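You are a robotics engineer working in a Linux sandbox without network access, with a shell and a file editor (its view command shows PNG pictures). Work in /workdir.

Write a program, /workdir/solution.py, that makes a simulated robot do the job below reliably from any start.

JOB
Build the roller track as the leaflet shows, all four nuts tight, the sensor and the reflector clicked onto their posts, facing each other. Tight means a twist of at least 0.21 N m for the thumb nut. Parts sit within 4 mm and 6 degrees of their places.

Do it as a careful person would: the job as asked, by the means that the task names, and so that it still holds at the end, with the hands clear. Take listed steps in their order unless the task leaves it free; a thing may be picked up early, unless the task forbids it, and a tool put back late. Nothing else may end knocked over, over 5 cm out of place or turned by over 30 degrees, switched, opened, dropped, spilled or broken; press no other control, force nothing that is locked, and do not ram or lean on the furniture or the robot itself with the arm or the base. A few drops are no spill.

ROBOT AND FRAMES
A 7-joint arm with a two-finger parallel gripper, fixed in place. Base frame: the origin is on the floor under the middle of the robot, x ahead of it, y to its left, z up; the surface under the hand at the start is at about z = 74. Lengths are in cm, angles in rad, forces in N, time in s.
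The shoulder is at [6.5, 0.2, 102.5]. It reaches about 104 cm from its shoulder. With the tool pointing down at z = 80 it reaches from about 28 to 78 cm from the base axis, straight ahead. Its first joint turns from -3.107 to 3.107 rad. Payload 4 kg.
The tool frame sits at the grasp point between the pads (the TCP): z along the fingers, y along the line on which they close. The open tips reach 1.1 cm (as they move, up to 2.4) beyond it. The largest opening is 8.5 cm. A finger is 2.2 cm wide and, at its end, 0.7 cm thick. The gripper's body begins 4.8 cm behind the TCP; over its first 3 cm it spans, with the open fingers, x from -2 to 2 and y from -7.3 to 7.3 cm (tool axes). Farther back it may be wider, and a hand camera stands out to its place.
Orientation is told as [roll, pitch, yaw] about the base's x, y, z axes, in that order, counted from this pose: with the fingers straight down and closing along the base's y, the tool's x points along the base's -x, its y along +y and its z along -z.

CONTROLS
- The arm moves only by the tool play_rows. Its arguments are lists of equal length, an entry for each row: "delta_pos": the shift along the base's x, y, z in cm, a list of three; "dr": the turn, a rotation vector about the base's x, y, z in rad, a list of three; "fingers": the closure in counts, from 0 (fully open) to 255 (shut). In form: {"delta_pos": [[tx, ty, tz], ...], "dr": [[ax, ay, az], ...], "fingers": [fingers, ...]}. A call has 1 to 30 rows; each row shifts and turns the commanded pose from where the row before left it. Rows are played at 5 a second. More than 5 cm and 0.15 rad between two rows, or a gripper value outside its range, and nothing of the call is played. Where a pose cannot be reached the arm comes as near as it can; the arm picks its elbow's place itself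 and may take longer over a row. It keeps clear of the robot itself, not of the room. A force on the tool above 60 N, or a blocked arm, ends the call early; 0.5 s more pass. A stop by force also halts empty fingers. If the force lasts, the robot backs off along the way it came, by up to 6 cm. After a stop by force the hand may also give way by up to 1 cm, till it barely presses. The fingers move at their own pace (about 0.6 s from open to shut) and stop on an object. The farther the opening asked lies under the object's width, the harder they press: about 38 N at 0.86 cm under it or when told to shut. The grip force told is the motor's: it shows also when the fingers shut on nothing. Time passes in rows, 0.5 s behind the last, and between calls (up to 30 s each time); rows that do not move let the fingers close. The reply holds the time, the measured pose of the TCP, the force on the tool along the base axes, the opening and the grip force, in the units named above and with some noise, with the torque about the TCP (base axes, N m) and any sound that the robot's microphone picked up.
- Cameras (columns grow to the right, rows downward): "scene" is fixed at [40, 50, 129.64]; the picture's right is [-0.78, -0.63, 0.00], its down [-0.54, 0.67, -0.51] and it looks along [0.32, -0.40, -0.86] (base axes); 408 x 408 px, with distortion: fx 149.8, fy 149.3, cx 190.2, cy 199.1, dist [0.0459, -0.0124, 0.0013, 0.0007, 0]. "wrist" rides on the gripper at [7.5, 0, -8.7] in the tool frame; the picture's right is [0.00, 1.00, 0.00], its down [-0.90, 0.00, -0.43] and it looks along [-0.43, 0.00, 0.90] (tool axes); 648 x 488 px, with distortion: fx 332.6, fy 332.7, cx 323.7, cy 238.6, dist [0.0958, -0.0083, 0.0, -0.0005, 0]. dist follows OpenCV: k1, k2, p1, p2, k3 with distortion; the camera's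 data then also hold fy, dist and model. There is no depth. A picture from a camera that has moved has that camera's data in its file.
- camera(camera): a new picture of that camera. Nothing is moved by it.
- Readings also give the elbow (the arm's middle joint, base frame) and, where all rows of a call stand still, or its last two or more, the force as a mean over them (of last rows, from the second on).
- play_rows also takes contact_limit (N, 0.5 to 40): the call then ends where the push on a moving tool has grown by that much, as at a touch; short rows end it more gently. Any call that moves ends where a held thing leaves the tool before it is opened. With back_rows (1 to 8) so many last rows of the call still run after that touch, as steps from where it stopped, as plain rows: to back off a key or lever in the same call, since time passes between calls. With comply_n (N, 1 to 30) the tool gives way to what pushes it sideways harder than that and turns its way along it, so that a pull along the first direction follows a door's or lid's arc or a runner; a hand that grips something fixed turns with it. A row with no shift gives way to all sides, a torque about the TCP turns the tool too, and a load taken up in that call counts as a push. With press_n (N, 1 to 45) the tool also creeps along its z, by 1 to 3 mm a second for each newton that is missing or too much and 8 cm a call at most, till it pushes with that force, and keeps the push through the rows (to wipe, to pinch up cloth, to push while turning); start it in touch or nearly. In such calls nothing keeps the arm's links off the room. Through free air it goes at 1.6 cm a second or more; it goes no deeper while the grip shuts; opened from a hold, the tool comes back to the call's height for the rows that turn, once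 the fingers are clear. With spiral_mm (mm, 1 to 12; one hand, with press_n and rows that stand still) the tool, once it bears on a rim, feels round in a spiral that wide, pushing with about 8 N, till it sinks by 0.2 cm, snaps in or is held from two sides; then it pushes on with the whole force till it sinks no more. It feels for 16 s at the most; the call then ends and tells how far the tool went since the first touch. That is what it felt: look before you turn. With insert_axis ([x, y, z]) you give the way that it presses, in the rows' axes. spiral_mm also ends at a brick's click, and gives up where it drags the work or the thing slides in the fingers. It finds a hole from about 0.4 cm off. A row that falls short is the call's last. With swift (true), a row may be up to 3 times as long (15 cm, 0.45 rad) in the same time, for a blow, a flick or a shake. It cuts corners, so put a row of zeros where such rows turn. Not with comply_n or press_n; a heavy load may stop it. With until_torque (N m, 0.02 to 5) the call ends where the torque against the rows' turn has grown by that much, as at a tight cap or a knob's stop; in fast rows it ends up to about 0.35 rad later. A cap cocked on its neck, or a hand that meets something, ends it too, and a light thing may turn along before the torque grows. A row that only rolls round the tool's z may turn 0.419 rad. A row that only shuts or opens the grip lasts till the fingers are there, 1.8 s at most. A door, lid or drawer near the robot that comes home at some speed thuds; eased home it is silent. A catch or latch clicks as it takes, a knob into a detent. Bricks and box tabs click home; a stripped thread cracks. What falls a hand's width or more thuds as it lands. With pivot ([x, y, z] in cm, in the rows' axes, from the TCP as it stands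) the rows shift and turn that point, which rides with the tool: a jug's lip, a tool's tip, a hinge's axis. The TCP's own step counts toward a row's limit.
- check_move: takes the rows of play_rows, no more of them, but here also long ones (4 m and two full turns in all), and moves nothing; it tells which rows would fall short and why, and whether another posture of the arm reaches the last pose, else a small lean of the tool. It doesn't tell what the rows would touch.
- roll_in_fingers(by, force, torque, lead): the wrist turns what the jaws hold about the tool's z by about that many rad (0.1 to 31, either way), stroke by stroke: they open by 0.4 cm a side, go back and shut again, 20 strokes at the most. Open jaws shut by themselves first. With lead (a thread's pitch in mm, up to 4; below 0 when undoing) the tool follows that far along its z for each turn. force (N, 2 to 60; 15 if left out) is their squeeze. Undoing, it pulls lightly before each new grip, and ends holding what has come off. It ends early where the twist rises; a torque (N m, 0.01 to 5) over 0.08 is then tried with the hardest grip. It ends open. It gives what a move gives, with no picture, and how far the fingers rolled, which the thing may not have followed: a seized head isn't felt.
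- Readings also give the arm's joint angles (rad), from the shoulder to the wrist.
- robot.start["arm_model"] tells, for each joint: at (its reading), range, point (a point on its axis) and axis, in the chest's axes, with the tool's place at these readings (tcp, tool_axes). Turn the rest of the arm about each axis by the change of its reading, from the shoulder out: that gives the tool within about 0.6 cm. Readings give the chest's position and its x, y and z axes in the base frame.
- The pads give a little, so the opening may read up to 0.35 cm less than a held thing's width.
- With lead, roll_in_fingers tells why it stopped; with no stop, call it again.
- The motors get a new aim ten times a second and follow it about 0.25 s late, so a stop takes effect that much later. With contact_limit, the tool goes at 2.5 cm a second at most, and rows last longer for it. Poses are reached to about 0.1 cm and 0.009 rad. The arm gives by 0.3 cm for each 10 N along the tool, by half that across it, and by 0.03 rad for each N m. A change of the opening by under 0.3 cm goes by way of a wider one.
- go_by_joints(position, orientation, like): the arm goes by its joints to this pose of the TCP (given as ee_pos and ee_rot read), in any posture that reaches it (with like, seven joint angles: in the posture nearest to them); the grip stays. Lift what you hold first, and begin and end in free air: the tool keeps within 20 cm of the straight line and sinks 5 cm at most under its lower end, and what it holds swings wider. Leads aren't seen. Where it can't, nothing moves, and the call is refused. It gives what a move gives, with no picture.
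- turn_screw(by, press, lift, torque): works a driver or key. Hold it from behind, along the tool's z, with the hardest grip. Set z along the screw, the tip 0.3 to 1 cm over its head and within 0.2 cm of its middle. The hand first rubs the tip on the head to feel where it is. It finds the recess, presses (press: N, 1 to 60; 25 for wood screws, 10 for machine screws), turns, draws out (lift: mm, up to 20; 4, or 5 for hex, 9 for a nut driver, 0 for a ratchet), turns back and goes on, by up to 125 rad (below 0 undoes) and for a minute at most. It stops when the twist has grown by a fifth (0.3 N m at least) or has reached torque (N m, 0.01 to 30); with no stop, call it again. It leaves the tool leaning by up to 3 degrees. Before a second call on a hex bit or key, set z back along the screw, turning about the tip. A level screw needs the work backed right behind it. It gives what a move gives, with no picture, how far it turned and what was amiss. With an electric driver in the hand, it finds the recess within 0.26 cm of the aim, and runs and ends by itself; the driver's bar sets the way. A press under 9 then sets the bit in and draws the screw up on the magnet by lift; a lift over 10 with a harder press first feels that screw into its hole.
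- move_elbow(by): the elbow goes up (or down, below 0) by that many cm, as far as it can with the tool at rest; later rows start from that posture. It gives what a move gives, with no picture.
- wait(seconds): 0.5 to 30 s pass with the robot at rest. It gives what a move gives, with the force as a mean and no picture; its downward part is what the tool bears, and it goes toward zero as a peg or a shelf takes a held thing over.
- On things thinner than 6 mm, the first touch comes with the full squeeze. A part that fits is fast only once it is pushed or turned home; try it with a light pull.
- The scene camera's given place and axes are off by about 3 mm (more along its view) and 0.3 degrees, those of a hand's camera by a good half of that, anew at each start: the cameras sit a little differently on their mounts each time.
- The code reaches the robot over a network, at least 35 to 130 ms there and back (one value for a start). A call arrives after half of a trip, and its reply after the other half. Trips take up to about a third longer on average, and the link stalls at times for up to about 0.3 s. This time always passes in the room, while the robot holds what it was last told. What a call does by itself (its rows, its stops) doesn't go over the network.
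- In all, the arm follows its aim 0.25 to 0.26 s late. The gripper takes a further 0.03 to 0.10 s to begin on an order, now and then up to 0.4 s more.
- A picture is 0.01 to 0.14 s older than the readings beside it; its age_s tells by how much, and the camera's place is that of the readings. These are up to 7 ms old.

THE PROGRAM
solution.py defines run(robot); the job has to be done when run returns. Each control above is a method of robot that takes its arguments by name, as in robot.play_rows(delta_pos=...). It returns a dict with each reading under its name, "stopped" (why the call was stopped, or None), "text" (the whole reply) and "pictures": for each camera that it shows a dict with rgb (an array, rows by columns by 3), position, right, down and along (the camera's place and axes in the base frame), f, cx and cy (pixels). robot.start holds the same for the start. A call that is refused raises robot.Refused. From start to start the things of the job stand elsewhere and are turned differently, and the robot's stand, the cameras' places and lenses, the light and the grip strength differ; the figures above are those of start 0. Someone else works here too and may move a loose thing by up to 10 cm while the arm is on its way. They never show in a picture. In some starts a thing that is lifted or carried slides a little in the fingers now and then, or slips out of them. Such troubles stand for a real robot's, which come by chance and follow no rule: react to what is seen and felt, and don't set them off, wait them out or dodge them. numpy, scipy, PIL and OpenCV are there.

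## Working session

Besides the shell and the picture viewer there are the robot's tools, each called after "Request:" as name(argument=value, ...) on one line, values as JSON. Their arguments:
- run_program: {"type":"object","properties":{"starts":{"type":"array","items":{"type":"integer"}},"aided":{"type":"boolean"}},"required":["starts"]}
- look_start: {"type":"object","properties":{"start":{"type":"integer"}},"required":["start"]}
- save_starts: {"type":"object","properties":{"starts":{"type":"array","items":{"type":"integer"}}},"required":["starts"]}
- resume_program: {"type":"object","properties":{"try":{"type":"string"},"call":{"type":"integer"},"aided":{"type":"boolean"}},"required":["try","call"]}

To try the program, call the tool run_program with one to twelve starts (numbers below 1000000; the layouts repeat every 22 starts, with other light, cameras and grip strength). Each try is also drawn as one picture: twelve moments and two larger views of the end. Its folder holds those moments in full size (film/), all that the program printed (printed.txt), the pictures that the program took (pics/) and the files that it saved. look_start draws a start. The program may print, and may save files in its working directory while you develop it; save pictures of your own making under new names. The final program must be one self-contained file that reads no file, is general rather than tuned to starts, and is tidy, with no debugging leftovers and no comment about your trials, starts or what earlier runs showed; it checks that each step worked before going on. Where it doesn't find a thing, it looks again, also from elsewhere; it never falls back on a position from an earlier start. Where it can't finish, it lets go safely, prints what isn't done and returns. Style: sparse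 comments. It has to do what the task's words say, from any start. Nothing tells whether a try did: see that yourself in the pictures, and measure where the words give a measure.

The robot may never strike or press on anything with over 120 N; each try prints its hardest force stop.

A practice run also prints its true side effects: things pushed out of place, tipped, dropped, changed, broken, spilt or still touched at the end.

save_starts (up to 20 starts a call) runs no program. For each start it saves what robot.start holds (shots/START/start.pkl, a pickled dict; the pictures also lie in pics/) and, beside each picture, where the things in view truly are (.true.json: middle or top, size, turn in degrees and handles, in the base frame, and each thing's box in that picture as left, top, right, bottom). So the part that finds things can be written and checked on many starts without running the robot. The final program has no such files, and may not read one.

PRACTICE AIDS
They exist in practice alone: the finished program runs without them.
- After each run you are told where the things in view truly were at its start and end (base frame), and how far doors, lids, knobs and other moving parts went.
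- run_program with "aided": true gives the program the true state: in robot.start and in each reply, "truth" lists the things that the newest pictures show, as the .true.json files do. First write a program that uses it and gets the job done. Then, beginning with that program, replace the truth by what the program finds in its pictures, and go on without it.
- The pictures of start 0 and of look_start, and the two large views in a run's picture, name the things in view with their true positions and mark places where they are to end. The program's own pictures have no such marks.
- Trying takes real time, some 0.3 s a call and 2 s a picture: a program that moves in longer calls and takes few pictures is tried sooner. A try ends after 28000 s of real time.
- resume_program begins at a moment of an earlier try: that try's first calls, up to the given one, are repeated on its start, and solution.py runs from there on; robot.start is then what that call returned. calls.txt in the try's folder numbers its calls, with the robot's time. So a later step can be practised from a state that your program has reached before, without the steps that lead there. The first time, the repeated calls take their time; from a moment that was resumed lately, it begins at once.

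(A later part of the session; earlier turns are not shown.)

View /workdir/view/a.png

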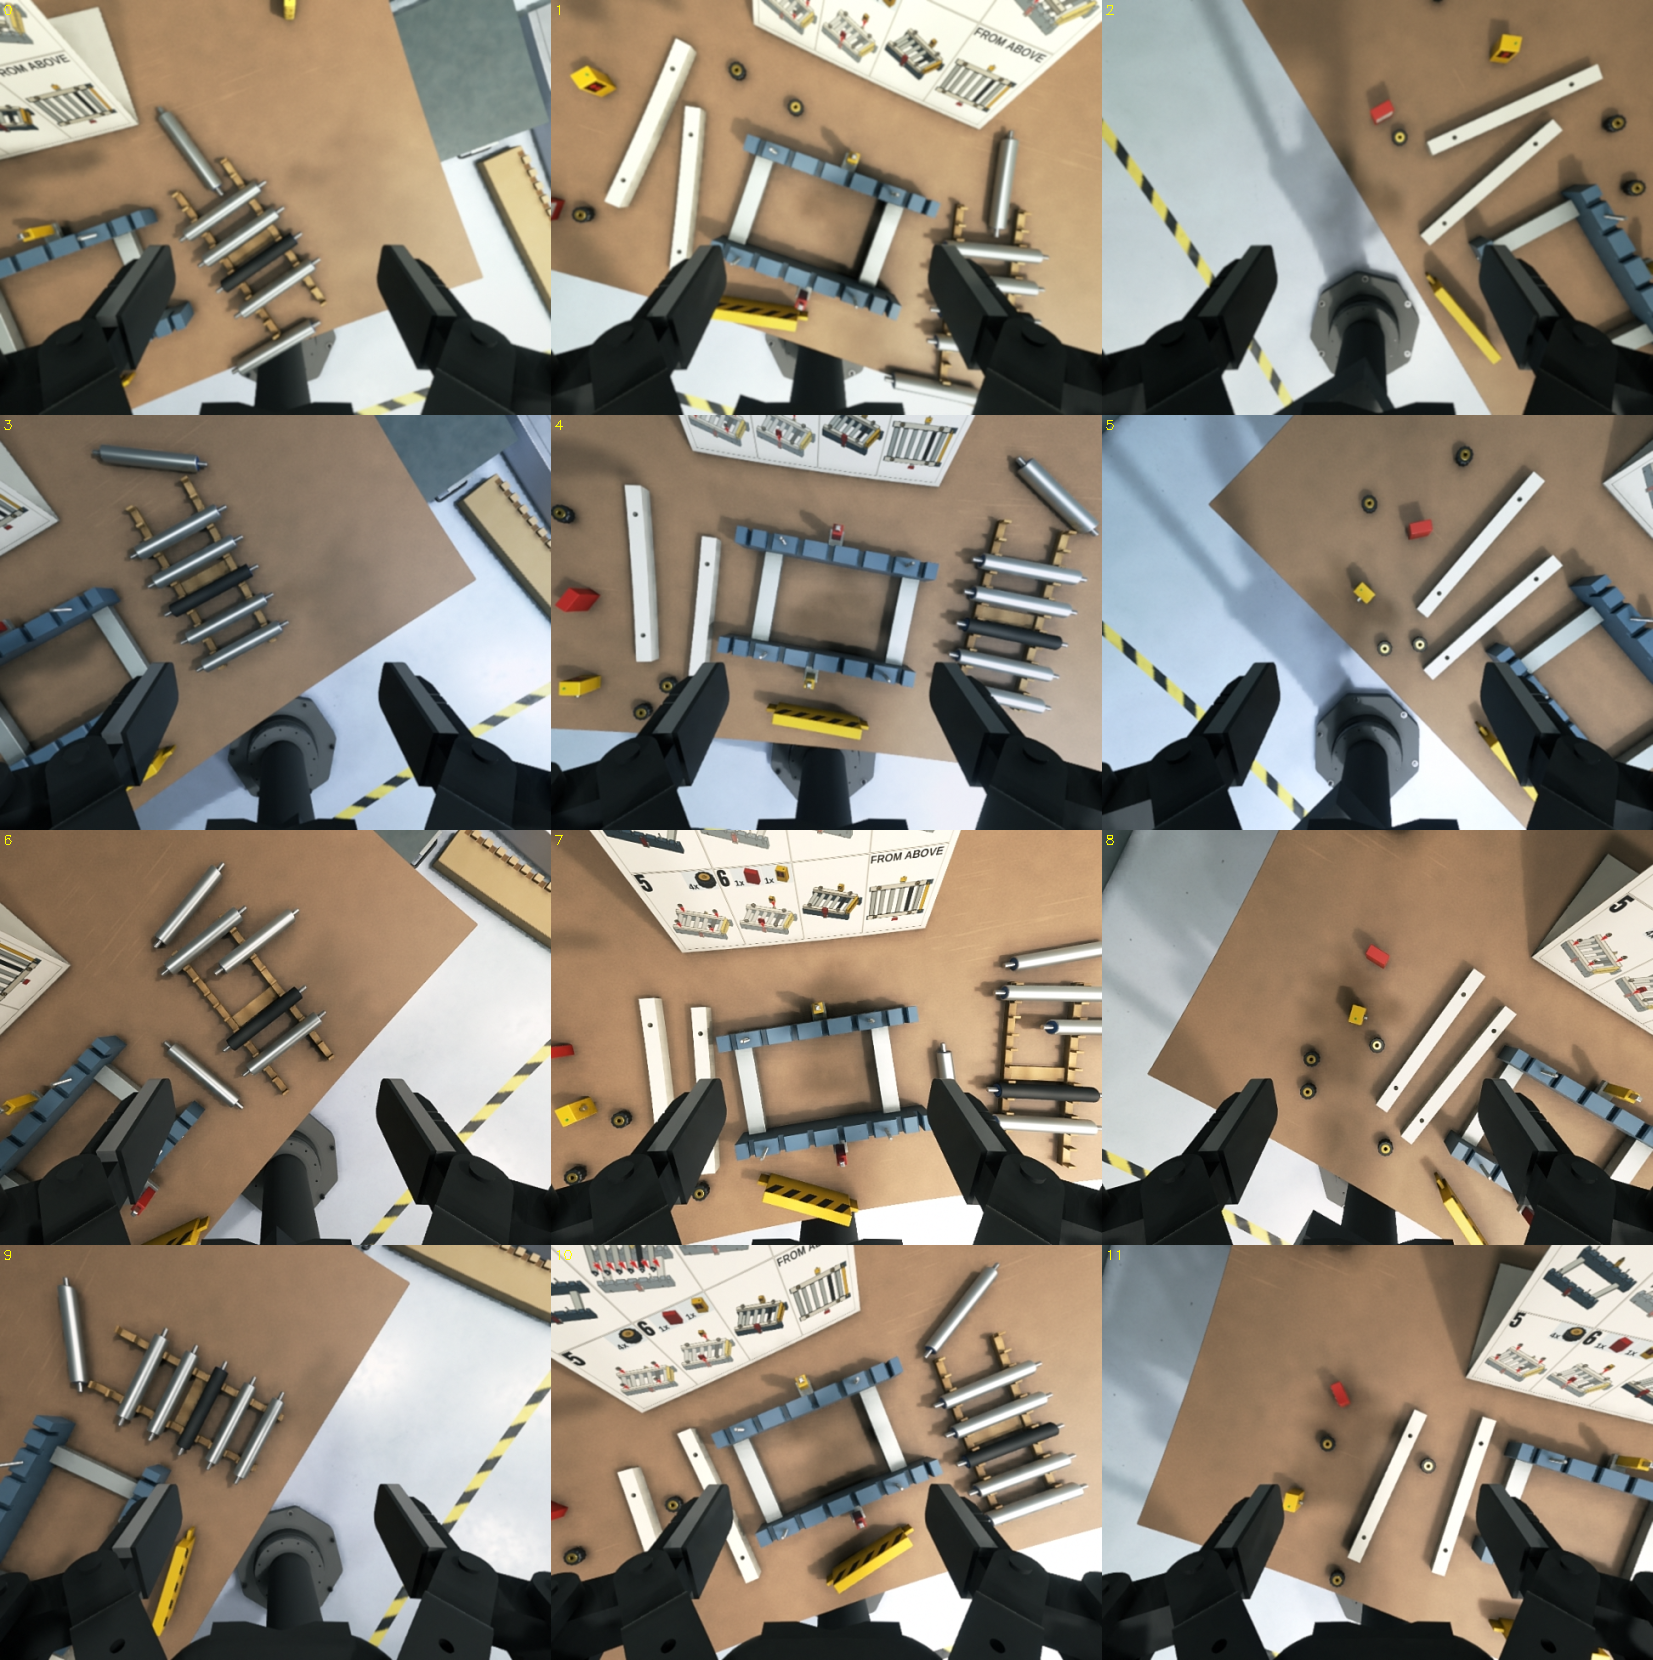

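View /workdir/view/b.png

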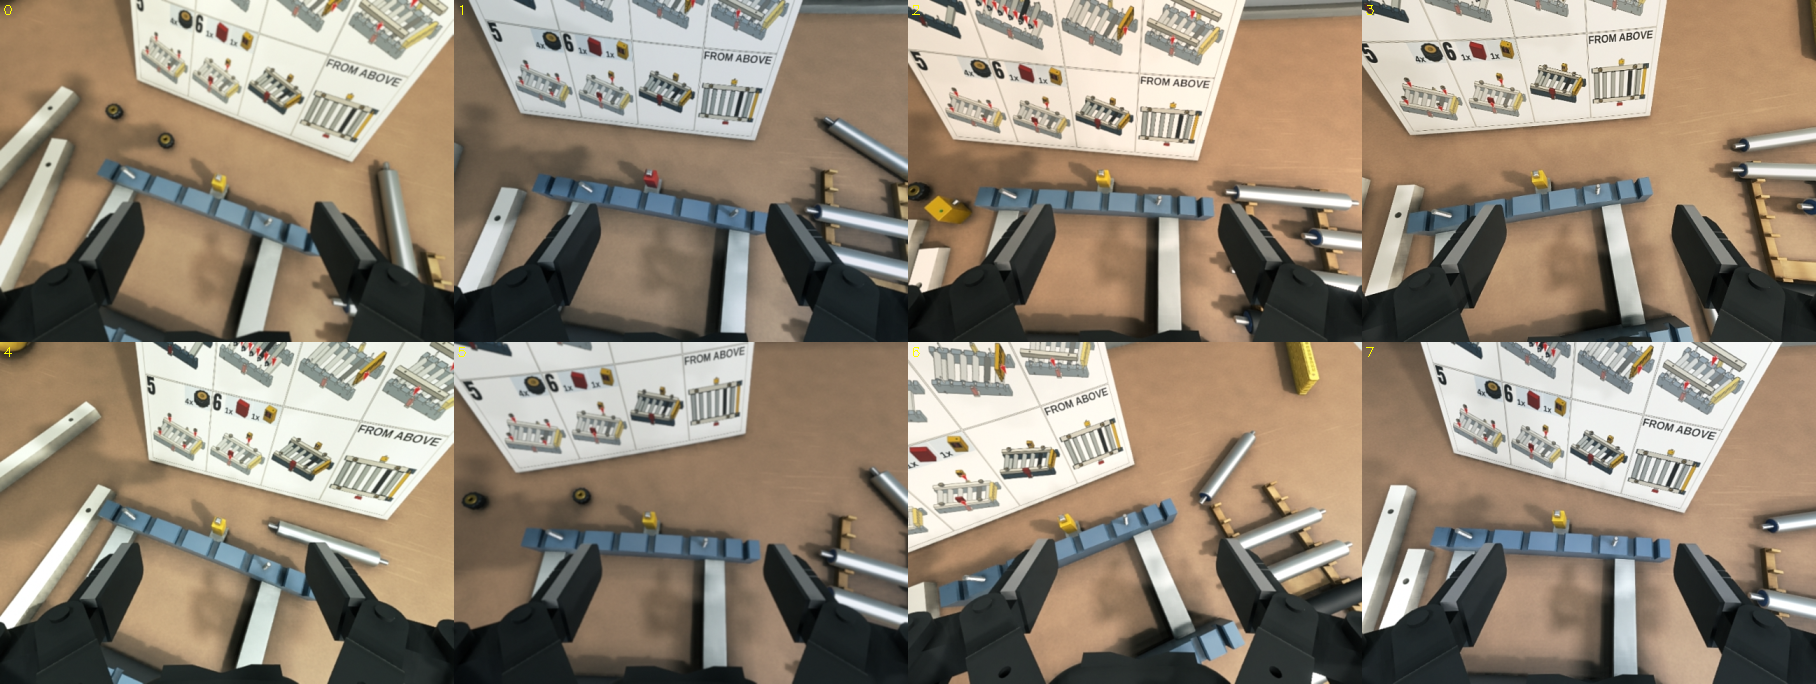

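```bash
cd /workdir && ls && cat solution.py && cat tools/base1.py
```

```text
pics
runs
shots
solution.py
start0
tools
view
import numpy as np, pickle, time, cv2
from scipy.spatial.transform import Rotation as Rot
R0=np.diag([-1.,1,-1])
def rpy2R(r): return Rot.from_euler('xyz',r).as_matrix()@R0
def rv(v): return Rot.from_rotvec(v).as_matrix()
def Rz(a): return rv([0,0,a])
def Ry(a): return rv([0,a,0])
def wrap(a): return (a+np.pi)%(2*np.pi)-np.pi
SH=np.array([6.,0,102.48]); L1,L2,L3=42.08,31.43,30.95
def ik(p,R):
    w=p-L3*R[:,2]-SH; d=np.linalg.norm(w)
    j1=np.arctan2(w[1],w[0])
    j4=np.arccos(np.clip((d*d-L1*L1-L2*L2)/(2*L1*L2),-1,1))
    j2=np.arctan2(np.hypot(w[0],w[1]),w[2])-np.arctan2(L2*np.sin(j4),L1+L2*np.cos(j4))
    W=(Rz(j1)@Ry(j2+j4)).T@R@np.diag([-1.,-1,1])
    a,b,c=Rot.from_matrix(W).as_euler('ZYZ')
    return np.array([j1,j2,0,j4,-a,b,-c]),d
CAM=np.array([7.5,0,-8.67]); ALONG=np.array([-0.43,0,0.903])
class Arm:
    def __init__(s,robot):
        s.r=robot; s.last=robot.start; s.g=0; s.shots=[]; s.sync()
    def sync(s):
        s.p=np.array(s.last['ee_pos']); s.R=rpy2R(s.last['ee_rot'])
    def jump(s,p,R):
        q,d=ik(p,R)
        s.last=s.r.go_by_joints(position=list(map(float,p)),orientation=Rot.from_matrix(R@R0).as_euler('xyz').tolist(),like=q.tolist())
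        s.p,s.R=np.array(p,float),R
        return s.last
    def go(s,p,R=None,g=None,step=4.5,**kw):
        if g is not None: s.g=g
        R=s.R if R is None else R; p=np.array(p,float)
        d=p-s.p; w=Rot.from_matrix(R@s.R.T).as_rotvec()
        n=int(max(1,np.ceil(np.linalg.norm(d)/step),np.ceil(np.linalg.norm(w)/0.14)))
        s.p,s.R=p,R
        for k in range(0,n,30):
            m=min(30,n-k)
            o=s.last=s.r.play_rows(delta_pos=[(d/n).tolist()]*m,dr=[(w/n).tolist()]*m,fingers=[s.g]*m,**kw)
            if o['stopped']: s.sync(); break
        return o
    def shot(s,cam='wrist'):
        o=s.r.camera(camera=cam); o['state']={k:v for k,v in s.last.items() if k not in('truth','pictures')}; s.shots.append(o); return o
    def save(s,name='shots.pkl'): pickle.dump(s.shots,open(name,'wb'))
    def pr(s,t=''):
        o=s.last
        print(t,o['time'],'err',np.round(o['ee_pos']-s.p,2),np.round(Rot.from_matrix(rpy2R(o['ee_rot'])@s.R.T).as_rotvec(),3),'F',o['force'],'w',o['grip_width'],o['stopped'],o['joint angles'])
def lookat(a,pt,dist,yaw,pitch=0.,up=0.,jump=False):
    R=rpy2R([0,pitch,yaw])
    d=Rot.from_rotvec([0,up,0]).apply(ALONG)
    p=np.array(pt)-R@(CAM+d*dist)
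    if p[2]<85.5: print('low',p); p[2]=85.5
    (a.jump if jump else a.go)(p,R); a.pr(ik(p,R)[0].round(2))
    a.last=a.r.wait(seconds=0.5); a.shot()
def pose(az,tilt,spin): return Rz(az)@Ry(-tilt)@Rz(np.pi+spin)@R0
def swing(a,p,R):
    q0,_=ik(a.p,a.R); q1,_=ik(p,R)
    n=int(abs(q1[6]-q0[6])+abs(q1[0]-q0[0]))+1; p0=a.p.copy(); R0_=a.R.copy()
    def dec(p,R,q):
        az=q[0]; d=Rz(-az)@(p-SH); t=Rz(-az)@R[:,2]; ax=np.cross([0,0,-1],t); ax=ax/max(np.linalg.norm(ax),1e-9)*np.arccos(min(1,-t[2]))
        M=rv(-ax)@Rz(-az)@R; return np.r_[az,d,ax,np.arctan2(M[1,0],M[0,0])]
    u,v=dec(p0,R0_,q0),dec(p,R,q1)
    for k in range(1,n+1):
        w=u+(v-u)*k/n; a.go(SH+Rz(w[0])@w[1:4],Rz(w[0])@rv(w[4:7])@Rz(np.pi+w[7])@R0)
def run(robot):
    a=Arm(robot); pi=np.pi; T=robot.start['truth']
    F=[t for t in T if t['name']=='track frame'][0]; c=np.array(F['centre']); az=np.arctan2(c[1],c[0]-6)
    for k,d in enumerate((-.7,0,.7)):
        p=SH+Rz(az+d)@[56,0,12.5]; R=pose(az+d,0.38,0)
        (a.go if k else a.jump)(p,R); a.shot()['tag']='survey'
    for spin in(-2.3,-.8,.8,2.3):
        R=pose(az,0,spin); p=c+R@[2,0,-19]; swing(a,p,R); a.shot()['tag']='frame'
    swing(a,SH+Rz(az)@[np.hypot(c[0]-6,c[1])+3,-6,-2],pose(az,0.8,0)); a.shot()['tag']='leaflet'
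    seen={}
    for t in sorted(T,key=lambda t:t['centre'][1]):
        if t['name']=='track frame' or seen.get(t['name'],0)>=(2 if t['name'] in('steel roller','thumb nut') else 1): continue
        seen[t['name']]=seen.get(t['name'],0)+1
        c=np.array(t['centre']); az=np.arctan2(c[1],c[0]-6); r=np.hypot(c[0]-6,c[1])
        yaw=np.radians(t['yaw'])+(pi/2 if t['name']=='end stop' else 0)
        spin=(yaw-az+pi/2)%pi-pi/2; tilt=max(0,(r-69)/31)
        R=pose(az,tilt,spin); p=np.r_[c[:2],77]-R[:,2]*10
        swing(a,p,R); a.shot()['tag']=t['name']
    for s in a.shots: s['truth']=T
    a.save()
import numpy as np, pickle, time, cv2
from scipy.spatial.transform import Rotation as Rot
R0=np.diag([-1.,1,-1])
def rpy2R(r): return Rot.from_euler('xyz',r).as_matrix()@R0
def rv(v): return Rot.from_rotvec(v).as_matrix()
def Rz(a): return rv([0,0,a])
def Ry(a): return rv([0,a,0])
def wrap(a): return (a+np.pi)%(2*np.pi)-np.pi
SH=np.array([6.,0,102.48]); L1,L2,L3=42.08,31.43,30.95
def ik(p,R):
    w=p-L3*R[:,2]-SH; d=np.linalg.norm(w)
    j1=np.arctan2(w[1],w[0])
    j4=np.arccos(np.clip((d*d-L1*L1-L2*L2)/(2*L1*L2),-1,1))
    j2=np.arctan2(np.hypot(w[0],w[1]),w[2])-np.arctan2(L2*np.sin(j4),L1+L2*np.cos(j4))
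    W=(Rz(j1)@Ry(j2+j4)).T@R@np.diag([-1.,-1,1])
    a,b,c=Rot.from_matrix(W).as_euler('ZYZ')
    return np.array([j1,j2,0,j4,-a,b,-c]),d
CAM=np.array([7.5,0,-8.67]); ALONG=np.array([-0.43,0,0.903])
class Arm:
    def __init__(s,robot):
        s.r=robot; s.last=robot.start; s.g=0; s.shots=[]; s.sync()
    def sync(s):
        s.p=np.array(s.last['ee_pos']); s.R=rpy2R(s.last['ee_rot'])
    def jump(s,p,R):
        q,d=ik(p,R)
        s.last=s.r.go_by_joints(position=list(map(float,p)),orientation=Rot.from_matrix(R@R0).as_euler('xyz').tolist(),like=q.tolist())
        s.p,s.R=np.array(p,float),R
        return s.last
    def go(s,p,R=None,g=None,step=4.5,**kw):
        if g is not None: s.g=g
        R=s.R if R is None else R; p=np.array(p,float)
        d=p-s.p; w=Rot.from_matrix(R@s.R.T).as_rotvec()
        n=int(max(1,np.ceil(np.linalg.norm(d)/step),np.ceil(np.linalg.norm(w)/0.14)))
        s.p,s.R=p,R
        for k in range(0,n,30):
            m=min(30,n-k)
            o=s.last=s.r.play_rows(delta_pos=[(d/n).tolist()]*m,dr=[(w/n).tolist()]*m,fingers=[s.g]*m,**kw)
            if o['stopped']: s.sync(); break
        return o
    def shot(s,cam='wrist'):
        o=s.r.camera(camera=cam); o['state']={k:v for k,v in s.last.items() if k not in('truth','pictures')}; s.shots.append(o); return o
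    def save(s,name='shots.pkl'): pickle.dump(s.shots,open(name,'wb'))
    def pr(s,t=''):
        o=s.last
        print(t,o['time'],'err',np.round(o['ee_pos']-s.p,2),np.round(Rot.from_matrix(rpy2R(o['ee_rot'])@s.R.T).as_rotvec(),3),'F',o['force'],'w',o['grip_width'],o['stopped'],o['joint angles'])
def lookat(a,pt,dist,yaw,pitch=0.,up=0.,jump=False):
    R=rpy2R([0,pitch,yaw])
    d=Rot.from_rotvec([0,up,0]).apply(ALONG)
    p=np.array(pt)-R@(CAM+d*dist)
    if p[2]<85.5: print('low',p); p[2]=85.5
    (a.jump if jump else a.go)(p,R); a.pr(ik(p,R)[0].round(2))
    a.last=a.r.wait(seconds=0.5); a.shot()
```

```bash
cd /workdir && cat tools/geo.py && cat tools/fitframe2.py && cat tools/mont.py
```

```text
import numpy as np, cv2, pickle
from scipy.spatial.transform import Rotation as Rot
R0=np.diag([-1.,1,-1])
def rpy2R(r): return Rot.from_euler('xyz',r).as_matrix()@R0
def rv(v): return Rot.from_rotvec(v).as_matrix()
def Rz(a): return rv([0,0,a])
class Cam:
    def __init__(s,p):
        s.rgb=p['rgb']; s.C=np.array(p['position'],float); M=np.c_[p['right'],p['down'],p['along']]
        u,_,v=np.linalg.svd(M); s.M=u@v
        s.f=np.array([p['f'],p['fy']]); s.c=np.array([p['cx'],p['cy']]); s.k=p['dist']
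    def proj(s,P):
        q=(P-s.C)@s.M; x=q[...,0]/q[...,2]; y=q[...,1]/q[...,2]; r=x*x+y*y; k1,k2,p1,p2,k3=s.k
        g=1+r*(k1+r*k2)
        return np.stack([x*g+2*p1*x*y+p2*(r+2*x*x),y*g+p1*(r+2*y*y)+2*p2*x*y],-1)*s.f+s.c
def ortho(cam,o,R,z,xr,yr,res):
    xs=np.arange(xr[0],xr[1],res); ys=np.arange(yr[1],yr[0],-res)
    X,Y=np.meshgrid(xs,ys); P=np.stack([X,Y,np.full_like(X,z)],-1)@R.T+o
    uv=cam.proj(P).astype(np.float32)
    return cv2.remap(cam.rgb,uv[...,0],uv[...,1],cv2.INTER_CUBIC)
def grid(im,xr,yr,res,step=1):
    im=np.ascontiguousarray(im[...,::-1])
    for x in np.arange(np.ceil(xr[0]),xr[1],step):
        u=int(round((x-xr[0])/res)); cv2.line(im,(u,0),(u,8),(0,255,0)); cv2.putText(im,'%g'%x,(u-6,20),0,0.35,(0,255,0))
        for y in np.arange(np.ceil(yr[0]),yr[1],step): cv2.circle(im,(u,int(round((yr[1]-y)/res))),1,(0,255,0),-1)
    for y in np.arange(np.ceil(yr[0]),yr[1],step): cv2.putText(im,'%g'%y,(2,int(round((yr[1]-y)/res))+4),0,0.35,(0,255,0))
    return im
EYE=np.eye(3)
def box(c,size,top=False): return dict(c=np.array(c,float),h=np.array(size,float)/2,ax=-1,top=top)
def cyl(c,d,l,ax,hole=False):
    h=np.full(3,d/2); h[ax]=l/2
    return dict(c=np.array(c,float),h=h,ax=ax,hole=hole)
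def inside(S,P):
    m=np.zeros(len(P),bool)
    for s in S:
        if s.get('hole'): continue
        q=(P-s['c'])/s['h']; i=(abs(q)<1).all(1)
        if s['ax']>=0: i&=(q**2).sum(1)-q[:,s['ax']]**2<1
        m|=i
    return m
def hidden(S,P,C):
    D=C-P; D/=np.linalg.norm(D,axis=1)[:,None]; D=D+1e-12; m=np.zeros(len(P),bool)
    for s in S:
        if s.get('hole'): continue
        h=s['h']-0.01; q=(P-s['c'])/h; d=D/h
        a=(-1-q)/d; b=(1-q)/d; lo=np.minimum(a,b).max(1); hi=np.maximum(a,b).min(1)
        if s['ax']>=0:
            k=np.arange(3)!=s['ax']; A=(d[:,k]**2).sum(1); B=(d[:,k]*q[:,k]).sum(1); r=B*B-A*((q[:,k]**2).sum(1)-1)
            r=np.sqrt(np.maximum(r,0)); lo=np.maximum(lo,(-B-r)/A); hi=np.minimum(hi,(-B+r)/A)
        m|=(hi>lo+1e-6)&(hi>0)
    return m
_cache={}
def edges(S,C,step=0.3):
    if _cache.get(id(S),[0])[0] is not S:
        if len(_cache)>50: _cache.clear()
        _cache[id(S)]=(S,edges0(S,None,step))
    E=np.vstack(_cache[id(S)][1]+edges0(S,C,step)); return E[:,:3],E[:,3:6],E[:,6:9],E[:,9:]
def edges0(S,C,step):
    out=[]
    for s in S:
        c,h,ax=s['c'],s['h'],s['ax']
        if ax<0:
            if C is not None: continue
            for a in range(3):
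                b,d=(a+1)%3,(a+2)%3; n=max(1,int(2*h[a]/step+.013)-1); t=np.linspace(-1,1,n+2)[1:-1]*h[a]
                for i in(-1,1):
                    for j in(-1,1):
                        o=i*h[b]*EYE[b]+j*h[d]*EYE[d]
                        if s['top'] and o[2]<=0: continue
                        out.append(np.c_[c+o+t[:,None]*EYE[a],np.tile(np.r_[EYE[a],i*EYE[b],j*EYE[d]],(n,1))])
        else:
            b,d=(ax+1)%3,(ax+2)%3; r=h[b]; t=np.arange(24)*np.pi/12; N=np.cos(t)[:,None]*EYE[b]+np.sin(t)[:,None]*EYE[d]
            for i in((-1,1) if C is None else ()):
                out.append(np.c_[c+i*h[ax]*EYE[ax]+r*N,np.cross(EYE[ax],N),N if not s['hole'] else np.tile(i*EYE[ax],(24,1)),np.tile(i*EYE[ax],(24,1))])
            if s['hole'] or C is None: continue
            v=C-c; al=np.arctan2(v[d],v[b]); be=np.arccos(min(1,r/np.hypot(v[b],v[d]))); n=max(1,int(2*h[ax]/step+.013)-1); t=np.linspace(-1,1,n+2)[1:-1]*h[ax]
            for i in(-1,1):
                N=np.cos(al+i*be)*EYE[b]+np.sin(al+i*be)*EYE[d]; N2=np.cos(al)*EYE[b]+np.sin(al)*EYE[d]
                out.append(np.c_[c+r*N+t[:,None]*EYE[ax],np.tile(np.r_[EYE[ax],N2,N2],(n,1))])
    return [np.vstack(out)] if out else []
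def visible(S,C,P,n1,n2):
    v=C-P; m=((v*n1).sum(1)>0)|((v*n2).sum(1)>0)
    e=0.005
    same=(n1==n2).all(1)
    m&=same|~(inside(S,P+e*(n1-n2))|inside(S,P+e*(n2-n1))|inside(S,P+e*(n1+n2)))
    return m&~hidden(S,P,C)
FING=np.zeros((488,648),np.uint8)
cv2.fillPoly(FING,[np.array([[0,400],[80,380],[130,335],[165,290],[205,290],[205,345],[150,450],[140,488],[0,488]]),np.array([[648,400],[565,380],[505,335],[470,290],[428,290],[428,345],[490,450],[500,488],[648,488]]),np.array([[0,475],[648,475],[648,488],[0,488]])],1)
def search(im,uv,nrm,R):
    t=np.arange(-R-1,R+1.01,0.25); tan=nrm[:,::-1]*[1,-1]
    prof=0
    for k in(-1,0,1):
        q=(uv[:,None]+t[None,:,None]*nrm[:,None]+k*tan[:,None]).astype(np.float32)
        prof=prof+cv2.remap(im,q[...,0],q[...,1],cv2.INTER_CUBIC)/3
    g=np.linalg.norm(prof[:,6:]-prof[:,:-6],axis=2); t=t[3:-3]
    pk=(g[:,1:-1]>=g[:,2:])&(g[:,1:-1]>g[:,:-2])
    sc=g[:,1:-1]*pk*np.exp(-0.5*(t[1:-1]/R)**2); i=sc.argmax(1)+1; r=np.arange(len(g))
    a,b,c=g[r,i-1],g[r,i],g[r,i+1]
    off=t[i]+0.25*0.5*(a-c)/np.minimum(a-2*b+c,-1e-6)
    return off,np.where(sc.max(1)>0,b,0)
CAMP=np.array([7.5,0,-8.67])
def corrected(cam,m):
    import copy
    c=copy.copy(cam); c.C=cam.C+cam.M@m[:3]; c.M=cam.M@rv(m[3:]); return c
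def bundle(cams,model,x0,free,ranges=(6,4,3,2,2,1.5,1.5),draw=None,quiet=False,pre=None):
    """model(x)->list of (solids,o,R); x is a dict, with m0..m5 the mount"""
    x=dict(x0); ims=[(pre or (lambda a:a))(c.rgb.astype(np.float32)) for c in cams]
    mount=lambda x:np.array([x['m%d'%i] for i in range(6)])
    for R_ in ranges:
        obs=[]
        M=model(x)
        for ci,c in enumerate(cams):
            c=corrected(c,mount(x))
            for k,(S,o,R) in enumerate(M):
                C=(c.C-o)@R; P,T,n1,n2=edges(S,C); m=visible(S,C,P,n1,n2); W=P@R.T+o
                for k2,(S2,o2,R2) in enumerate(M):
                    if k2!=k: m&=~hidden(S2,(W-o2)@R2,(c.C-o2)@R2)
                q=(W-c.C)@c.M; m&=(q[:,2]>2)&(abs(q[:,0]/q[:,2])<1.2)&(abs(q[:,1]/q[:,2])<1)
                uv=c.proj(W); m&=(uv>6).all(1)&(uv<[642,482]).all(1)
                idx=np.where(m)[0]; idx=idx[FING[uv[idx,1].astype(int),uv[idx,0].astype(int)]==0]
                if len(idx)<3: continue
                d=c.proj(W[idx]+0.01*T[idx]@R.T)-uv[idx]; L=np.linalg.norm(d,axis=1); nrm=d[:,::-1]*[1,-1]/L[:,None]
                off,g=search(ims[ci],uv[idx],nrm,R_)
                obs.append((ci,k,C,idx,nrm,uv[idx]+off[:,None]*nrm,np.clip((g-6)/25,0,1)))
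        def res(x):
            M=model(x); out=[]
            for ci,k,C,idx,nrm,tg,w in obs:
                S,o,R=M[k]; P=edges(S,C)[0][idx]
                out.append(((corrected(cams[ci],mount(x)).proj(P@R.T+o)-tg)*nrm).sum(1))
            return np.concatenate(out)
        r=res(x); w0=np.concatenate([o[6] for o in obs]); J=np.array([(res({**x,k:x[k]+1e-5})-r)/1e-5 for k in free]).T
        d=np.zeros(len(free))
        for it in range(8):
            e=r+J@d; w=w0/(1+(e/(R_/5))**2)
            pw=np.array([(R_/.3/(.15 if k in('m0','m1','m2') else .003))**2*0.05 if k in('m0','m1','m2','m3','m4','m5') else 0 for k in free])
            H=J.T@(J*w[:,None])+np.diag(pw+1e-2); d=-np.linalg.solve(H,J.T@(w*r)+pw*[x[k] for k in free])
        xl=dict(x)
        for k,v in zip(free,d): x[k]+=v
    e=r+J@d
    if not quiet: print('median |e|',np.median(abs(e[w0>.3])).round(3),{k:round(float(x[k]),4 if k in('m3','m4','m5') or 'yaw' in k else 3) for k in free})
    if draw:
        out=[]
        for ci in draw[0]:
            s=draw[1]; im=cv2.resize(cams[ci].rgb[...,::-1],None,fx=s,fy=s,interpolation=cv2.INTER_CUBIC); M=model(xl); U=[]
            for c_,k,C,idx,nrm,tg,w in obs:
                if c_!=ci: continue
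                S,o,R=M[k]; uv=corrected(cams[ci],mount(xl)).proj(edges(S,C)[0][idx]@R.T+o); U.append(uv)
                for a in uv: cv2.circle(im,tuple(int(v) for v in((a+.5)*s-.5).round()),1,(0,255,0),-1)
            if U and len(draw)>2:
                U=np.vstack(U); a=np.maximum((U.min(0)-8)*s,0).astype(int); b=((U.max(0)+8)*s).astype(int); im=im[a[1]:b[1],a[0]:b[0]][:draw[2],:draw[2]]
            out.append(im)
        return x,out
    return x
import sys; sys.path.insert(0,'tools')
from fitframe import *
N=dict(s0=-12.5,pitch=5,mouth=1.1,ss=15.75,smouth=1.0,e0=-15.1,e1=17.7,by=9.0,bw=2.6,H=5.35,st0=-10,st1=10,sty=9.0,sth=8.9,std=0.58,px=1.88,py=12.4,ph=6.75,pw=1.56,pw2=1.56,gh=7.85,gw=.8,c0=-12.1,c1=11.9,ch=2.15,cw=3,rx=0,ry=0)
for runs in (('006_start0','005_start0'),('006_start22',)):
    S=sum([pickle.load(open(f'runs/{r}/shots.pkl','rb')) for r in runs],[])
    C=[Cam(s['pictures']['wrist']) for s in S]
    C=C[:15]+C[21:24]+C[24:26]+C[30:38]
    x={**x0,**N,'x':51.0-0.09,'y':5.98+1.62,'yaw':-1.516}
    pose=['x','y','yaw','m0','m1','m2','m3','m4','m5']
    x=bundle(C,model,x,pose,(12,8,5,3),pre=blue,quiet=True)
    x=bundle(C,model,x,pose,(5,3,2,1.5))
    bundle(C,model,x,pose+['z','rx','ry'],(3,2,1.5))
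    bundle(C,model,x,pose+['H','sth','ph','gh','ch','c0','c1','st0','st1','px','ss','e0','e1','std'],(3,2,2,1.5))
    for i,c in enumerate(C):
        y=bundle([c],model,x,['x','y','z','yaw'],(4,3,2,1.5),quiet=True)
        print(i,c.C.round(0),np.round([y[k]-x[k] for k in('x','y','z')],2),round(y['yaw']-x['yaw'],4),end=' | ' if i%2==0 else '\n')
import sys, cv2, numpy as np
def mont(files, out, cols=2, scale=1.0, labels=None):
    ims=[cv2.imread(f) if isinstance(f,str) else f for f in files]
    ims=[cv2.resize(i,None,fx=scale,fy=scale,interpolation=cv2.INTER_CUBIC if scale>1 else cv2.INTER_AREA) for i in ims]
    h=max(i.shape[0] for i in ims); w=max(i.shape[1] for i in ims)
    rows=(len(ims)+cols-1)//cols
    M=np.zeros((rows*h,cols*w,3),np.uint8)
    for k,i in enumerate(ims):
        i=i.copy()
        lab=labels[k] if labels else (files[k][-28:] if isinstance(files[k],str) else str(k))
        cv2.putText(i,str(lab),(3,14),0,0.45,(0,255,255),1)
        M[k//cols*h:k//cols*h+i.shape[0],k%cols*w:k%cols*w+i.shape[1]]=i
    cv2.imwrite(out,M)
if __name__=='__main__':
    mont(sys.argv[4:],sys.argv[1],int(sys.argv[2]),float(sys.argv[3]))
```

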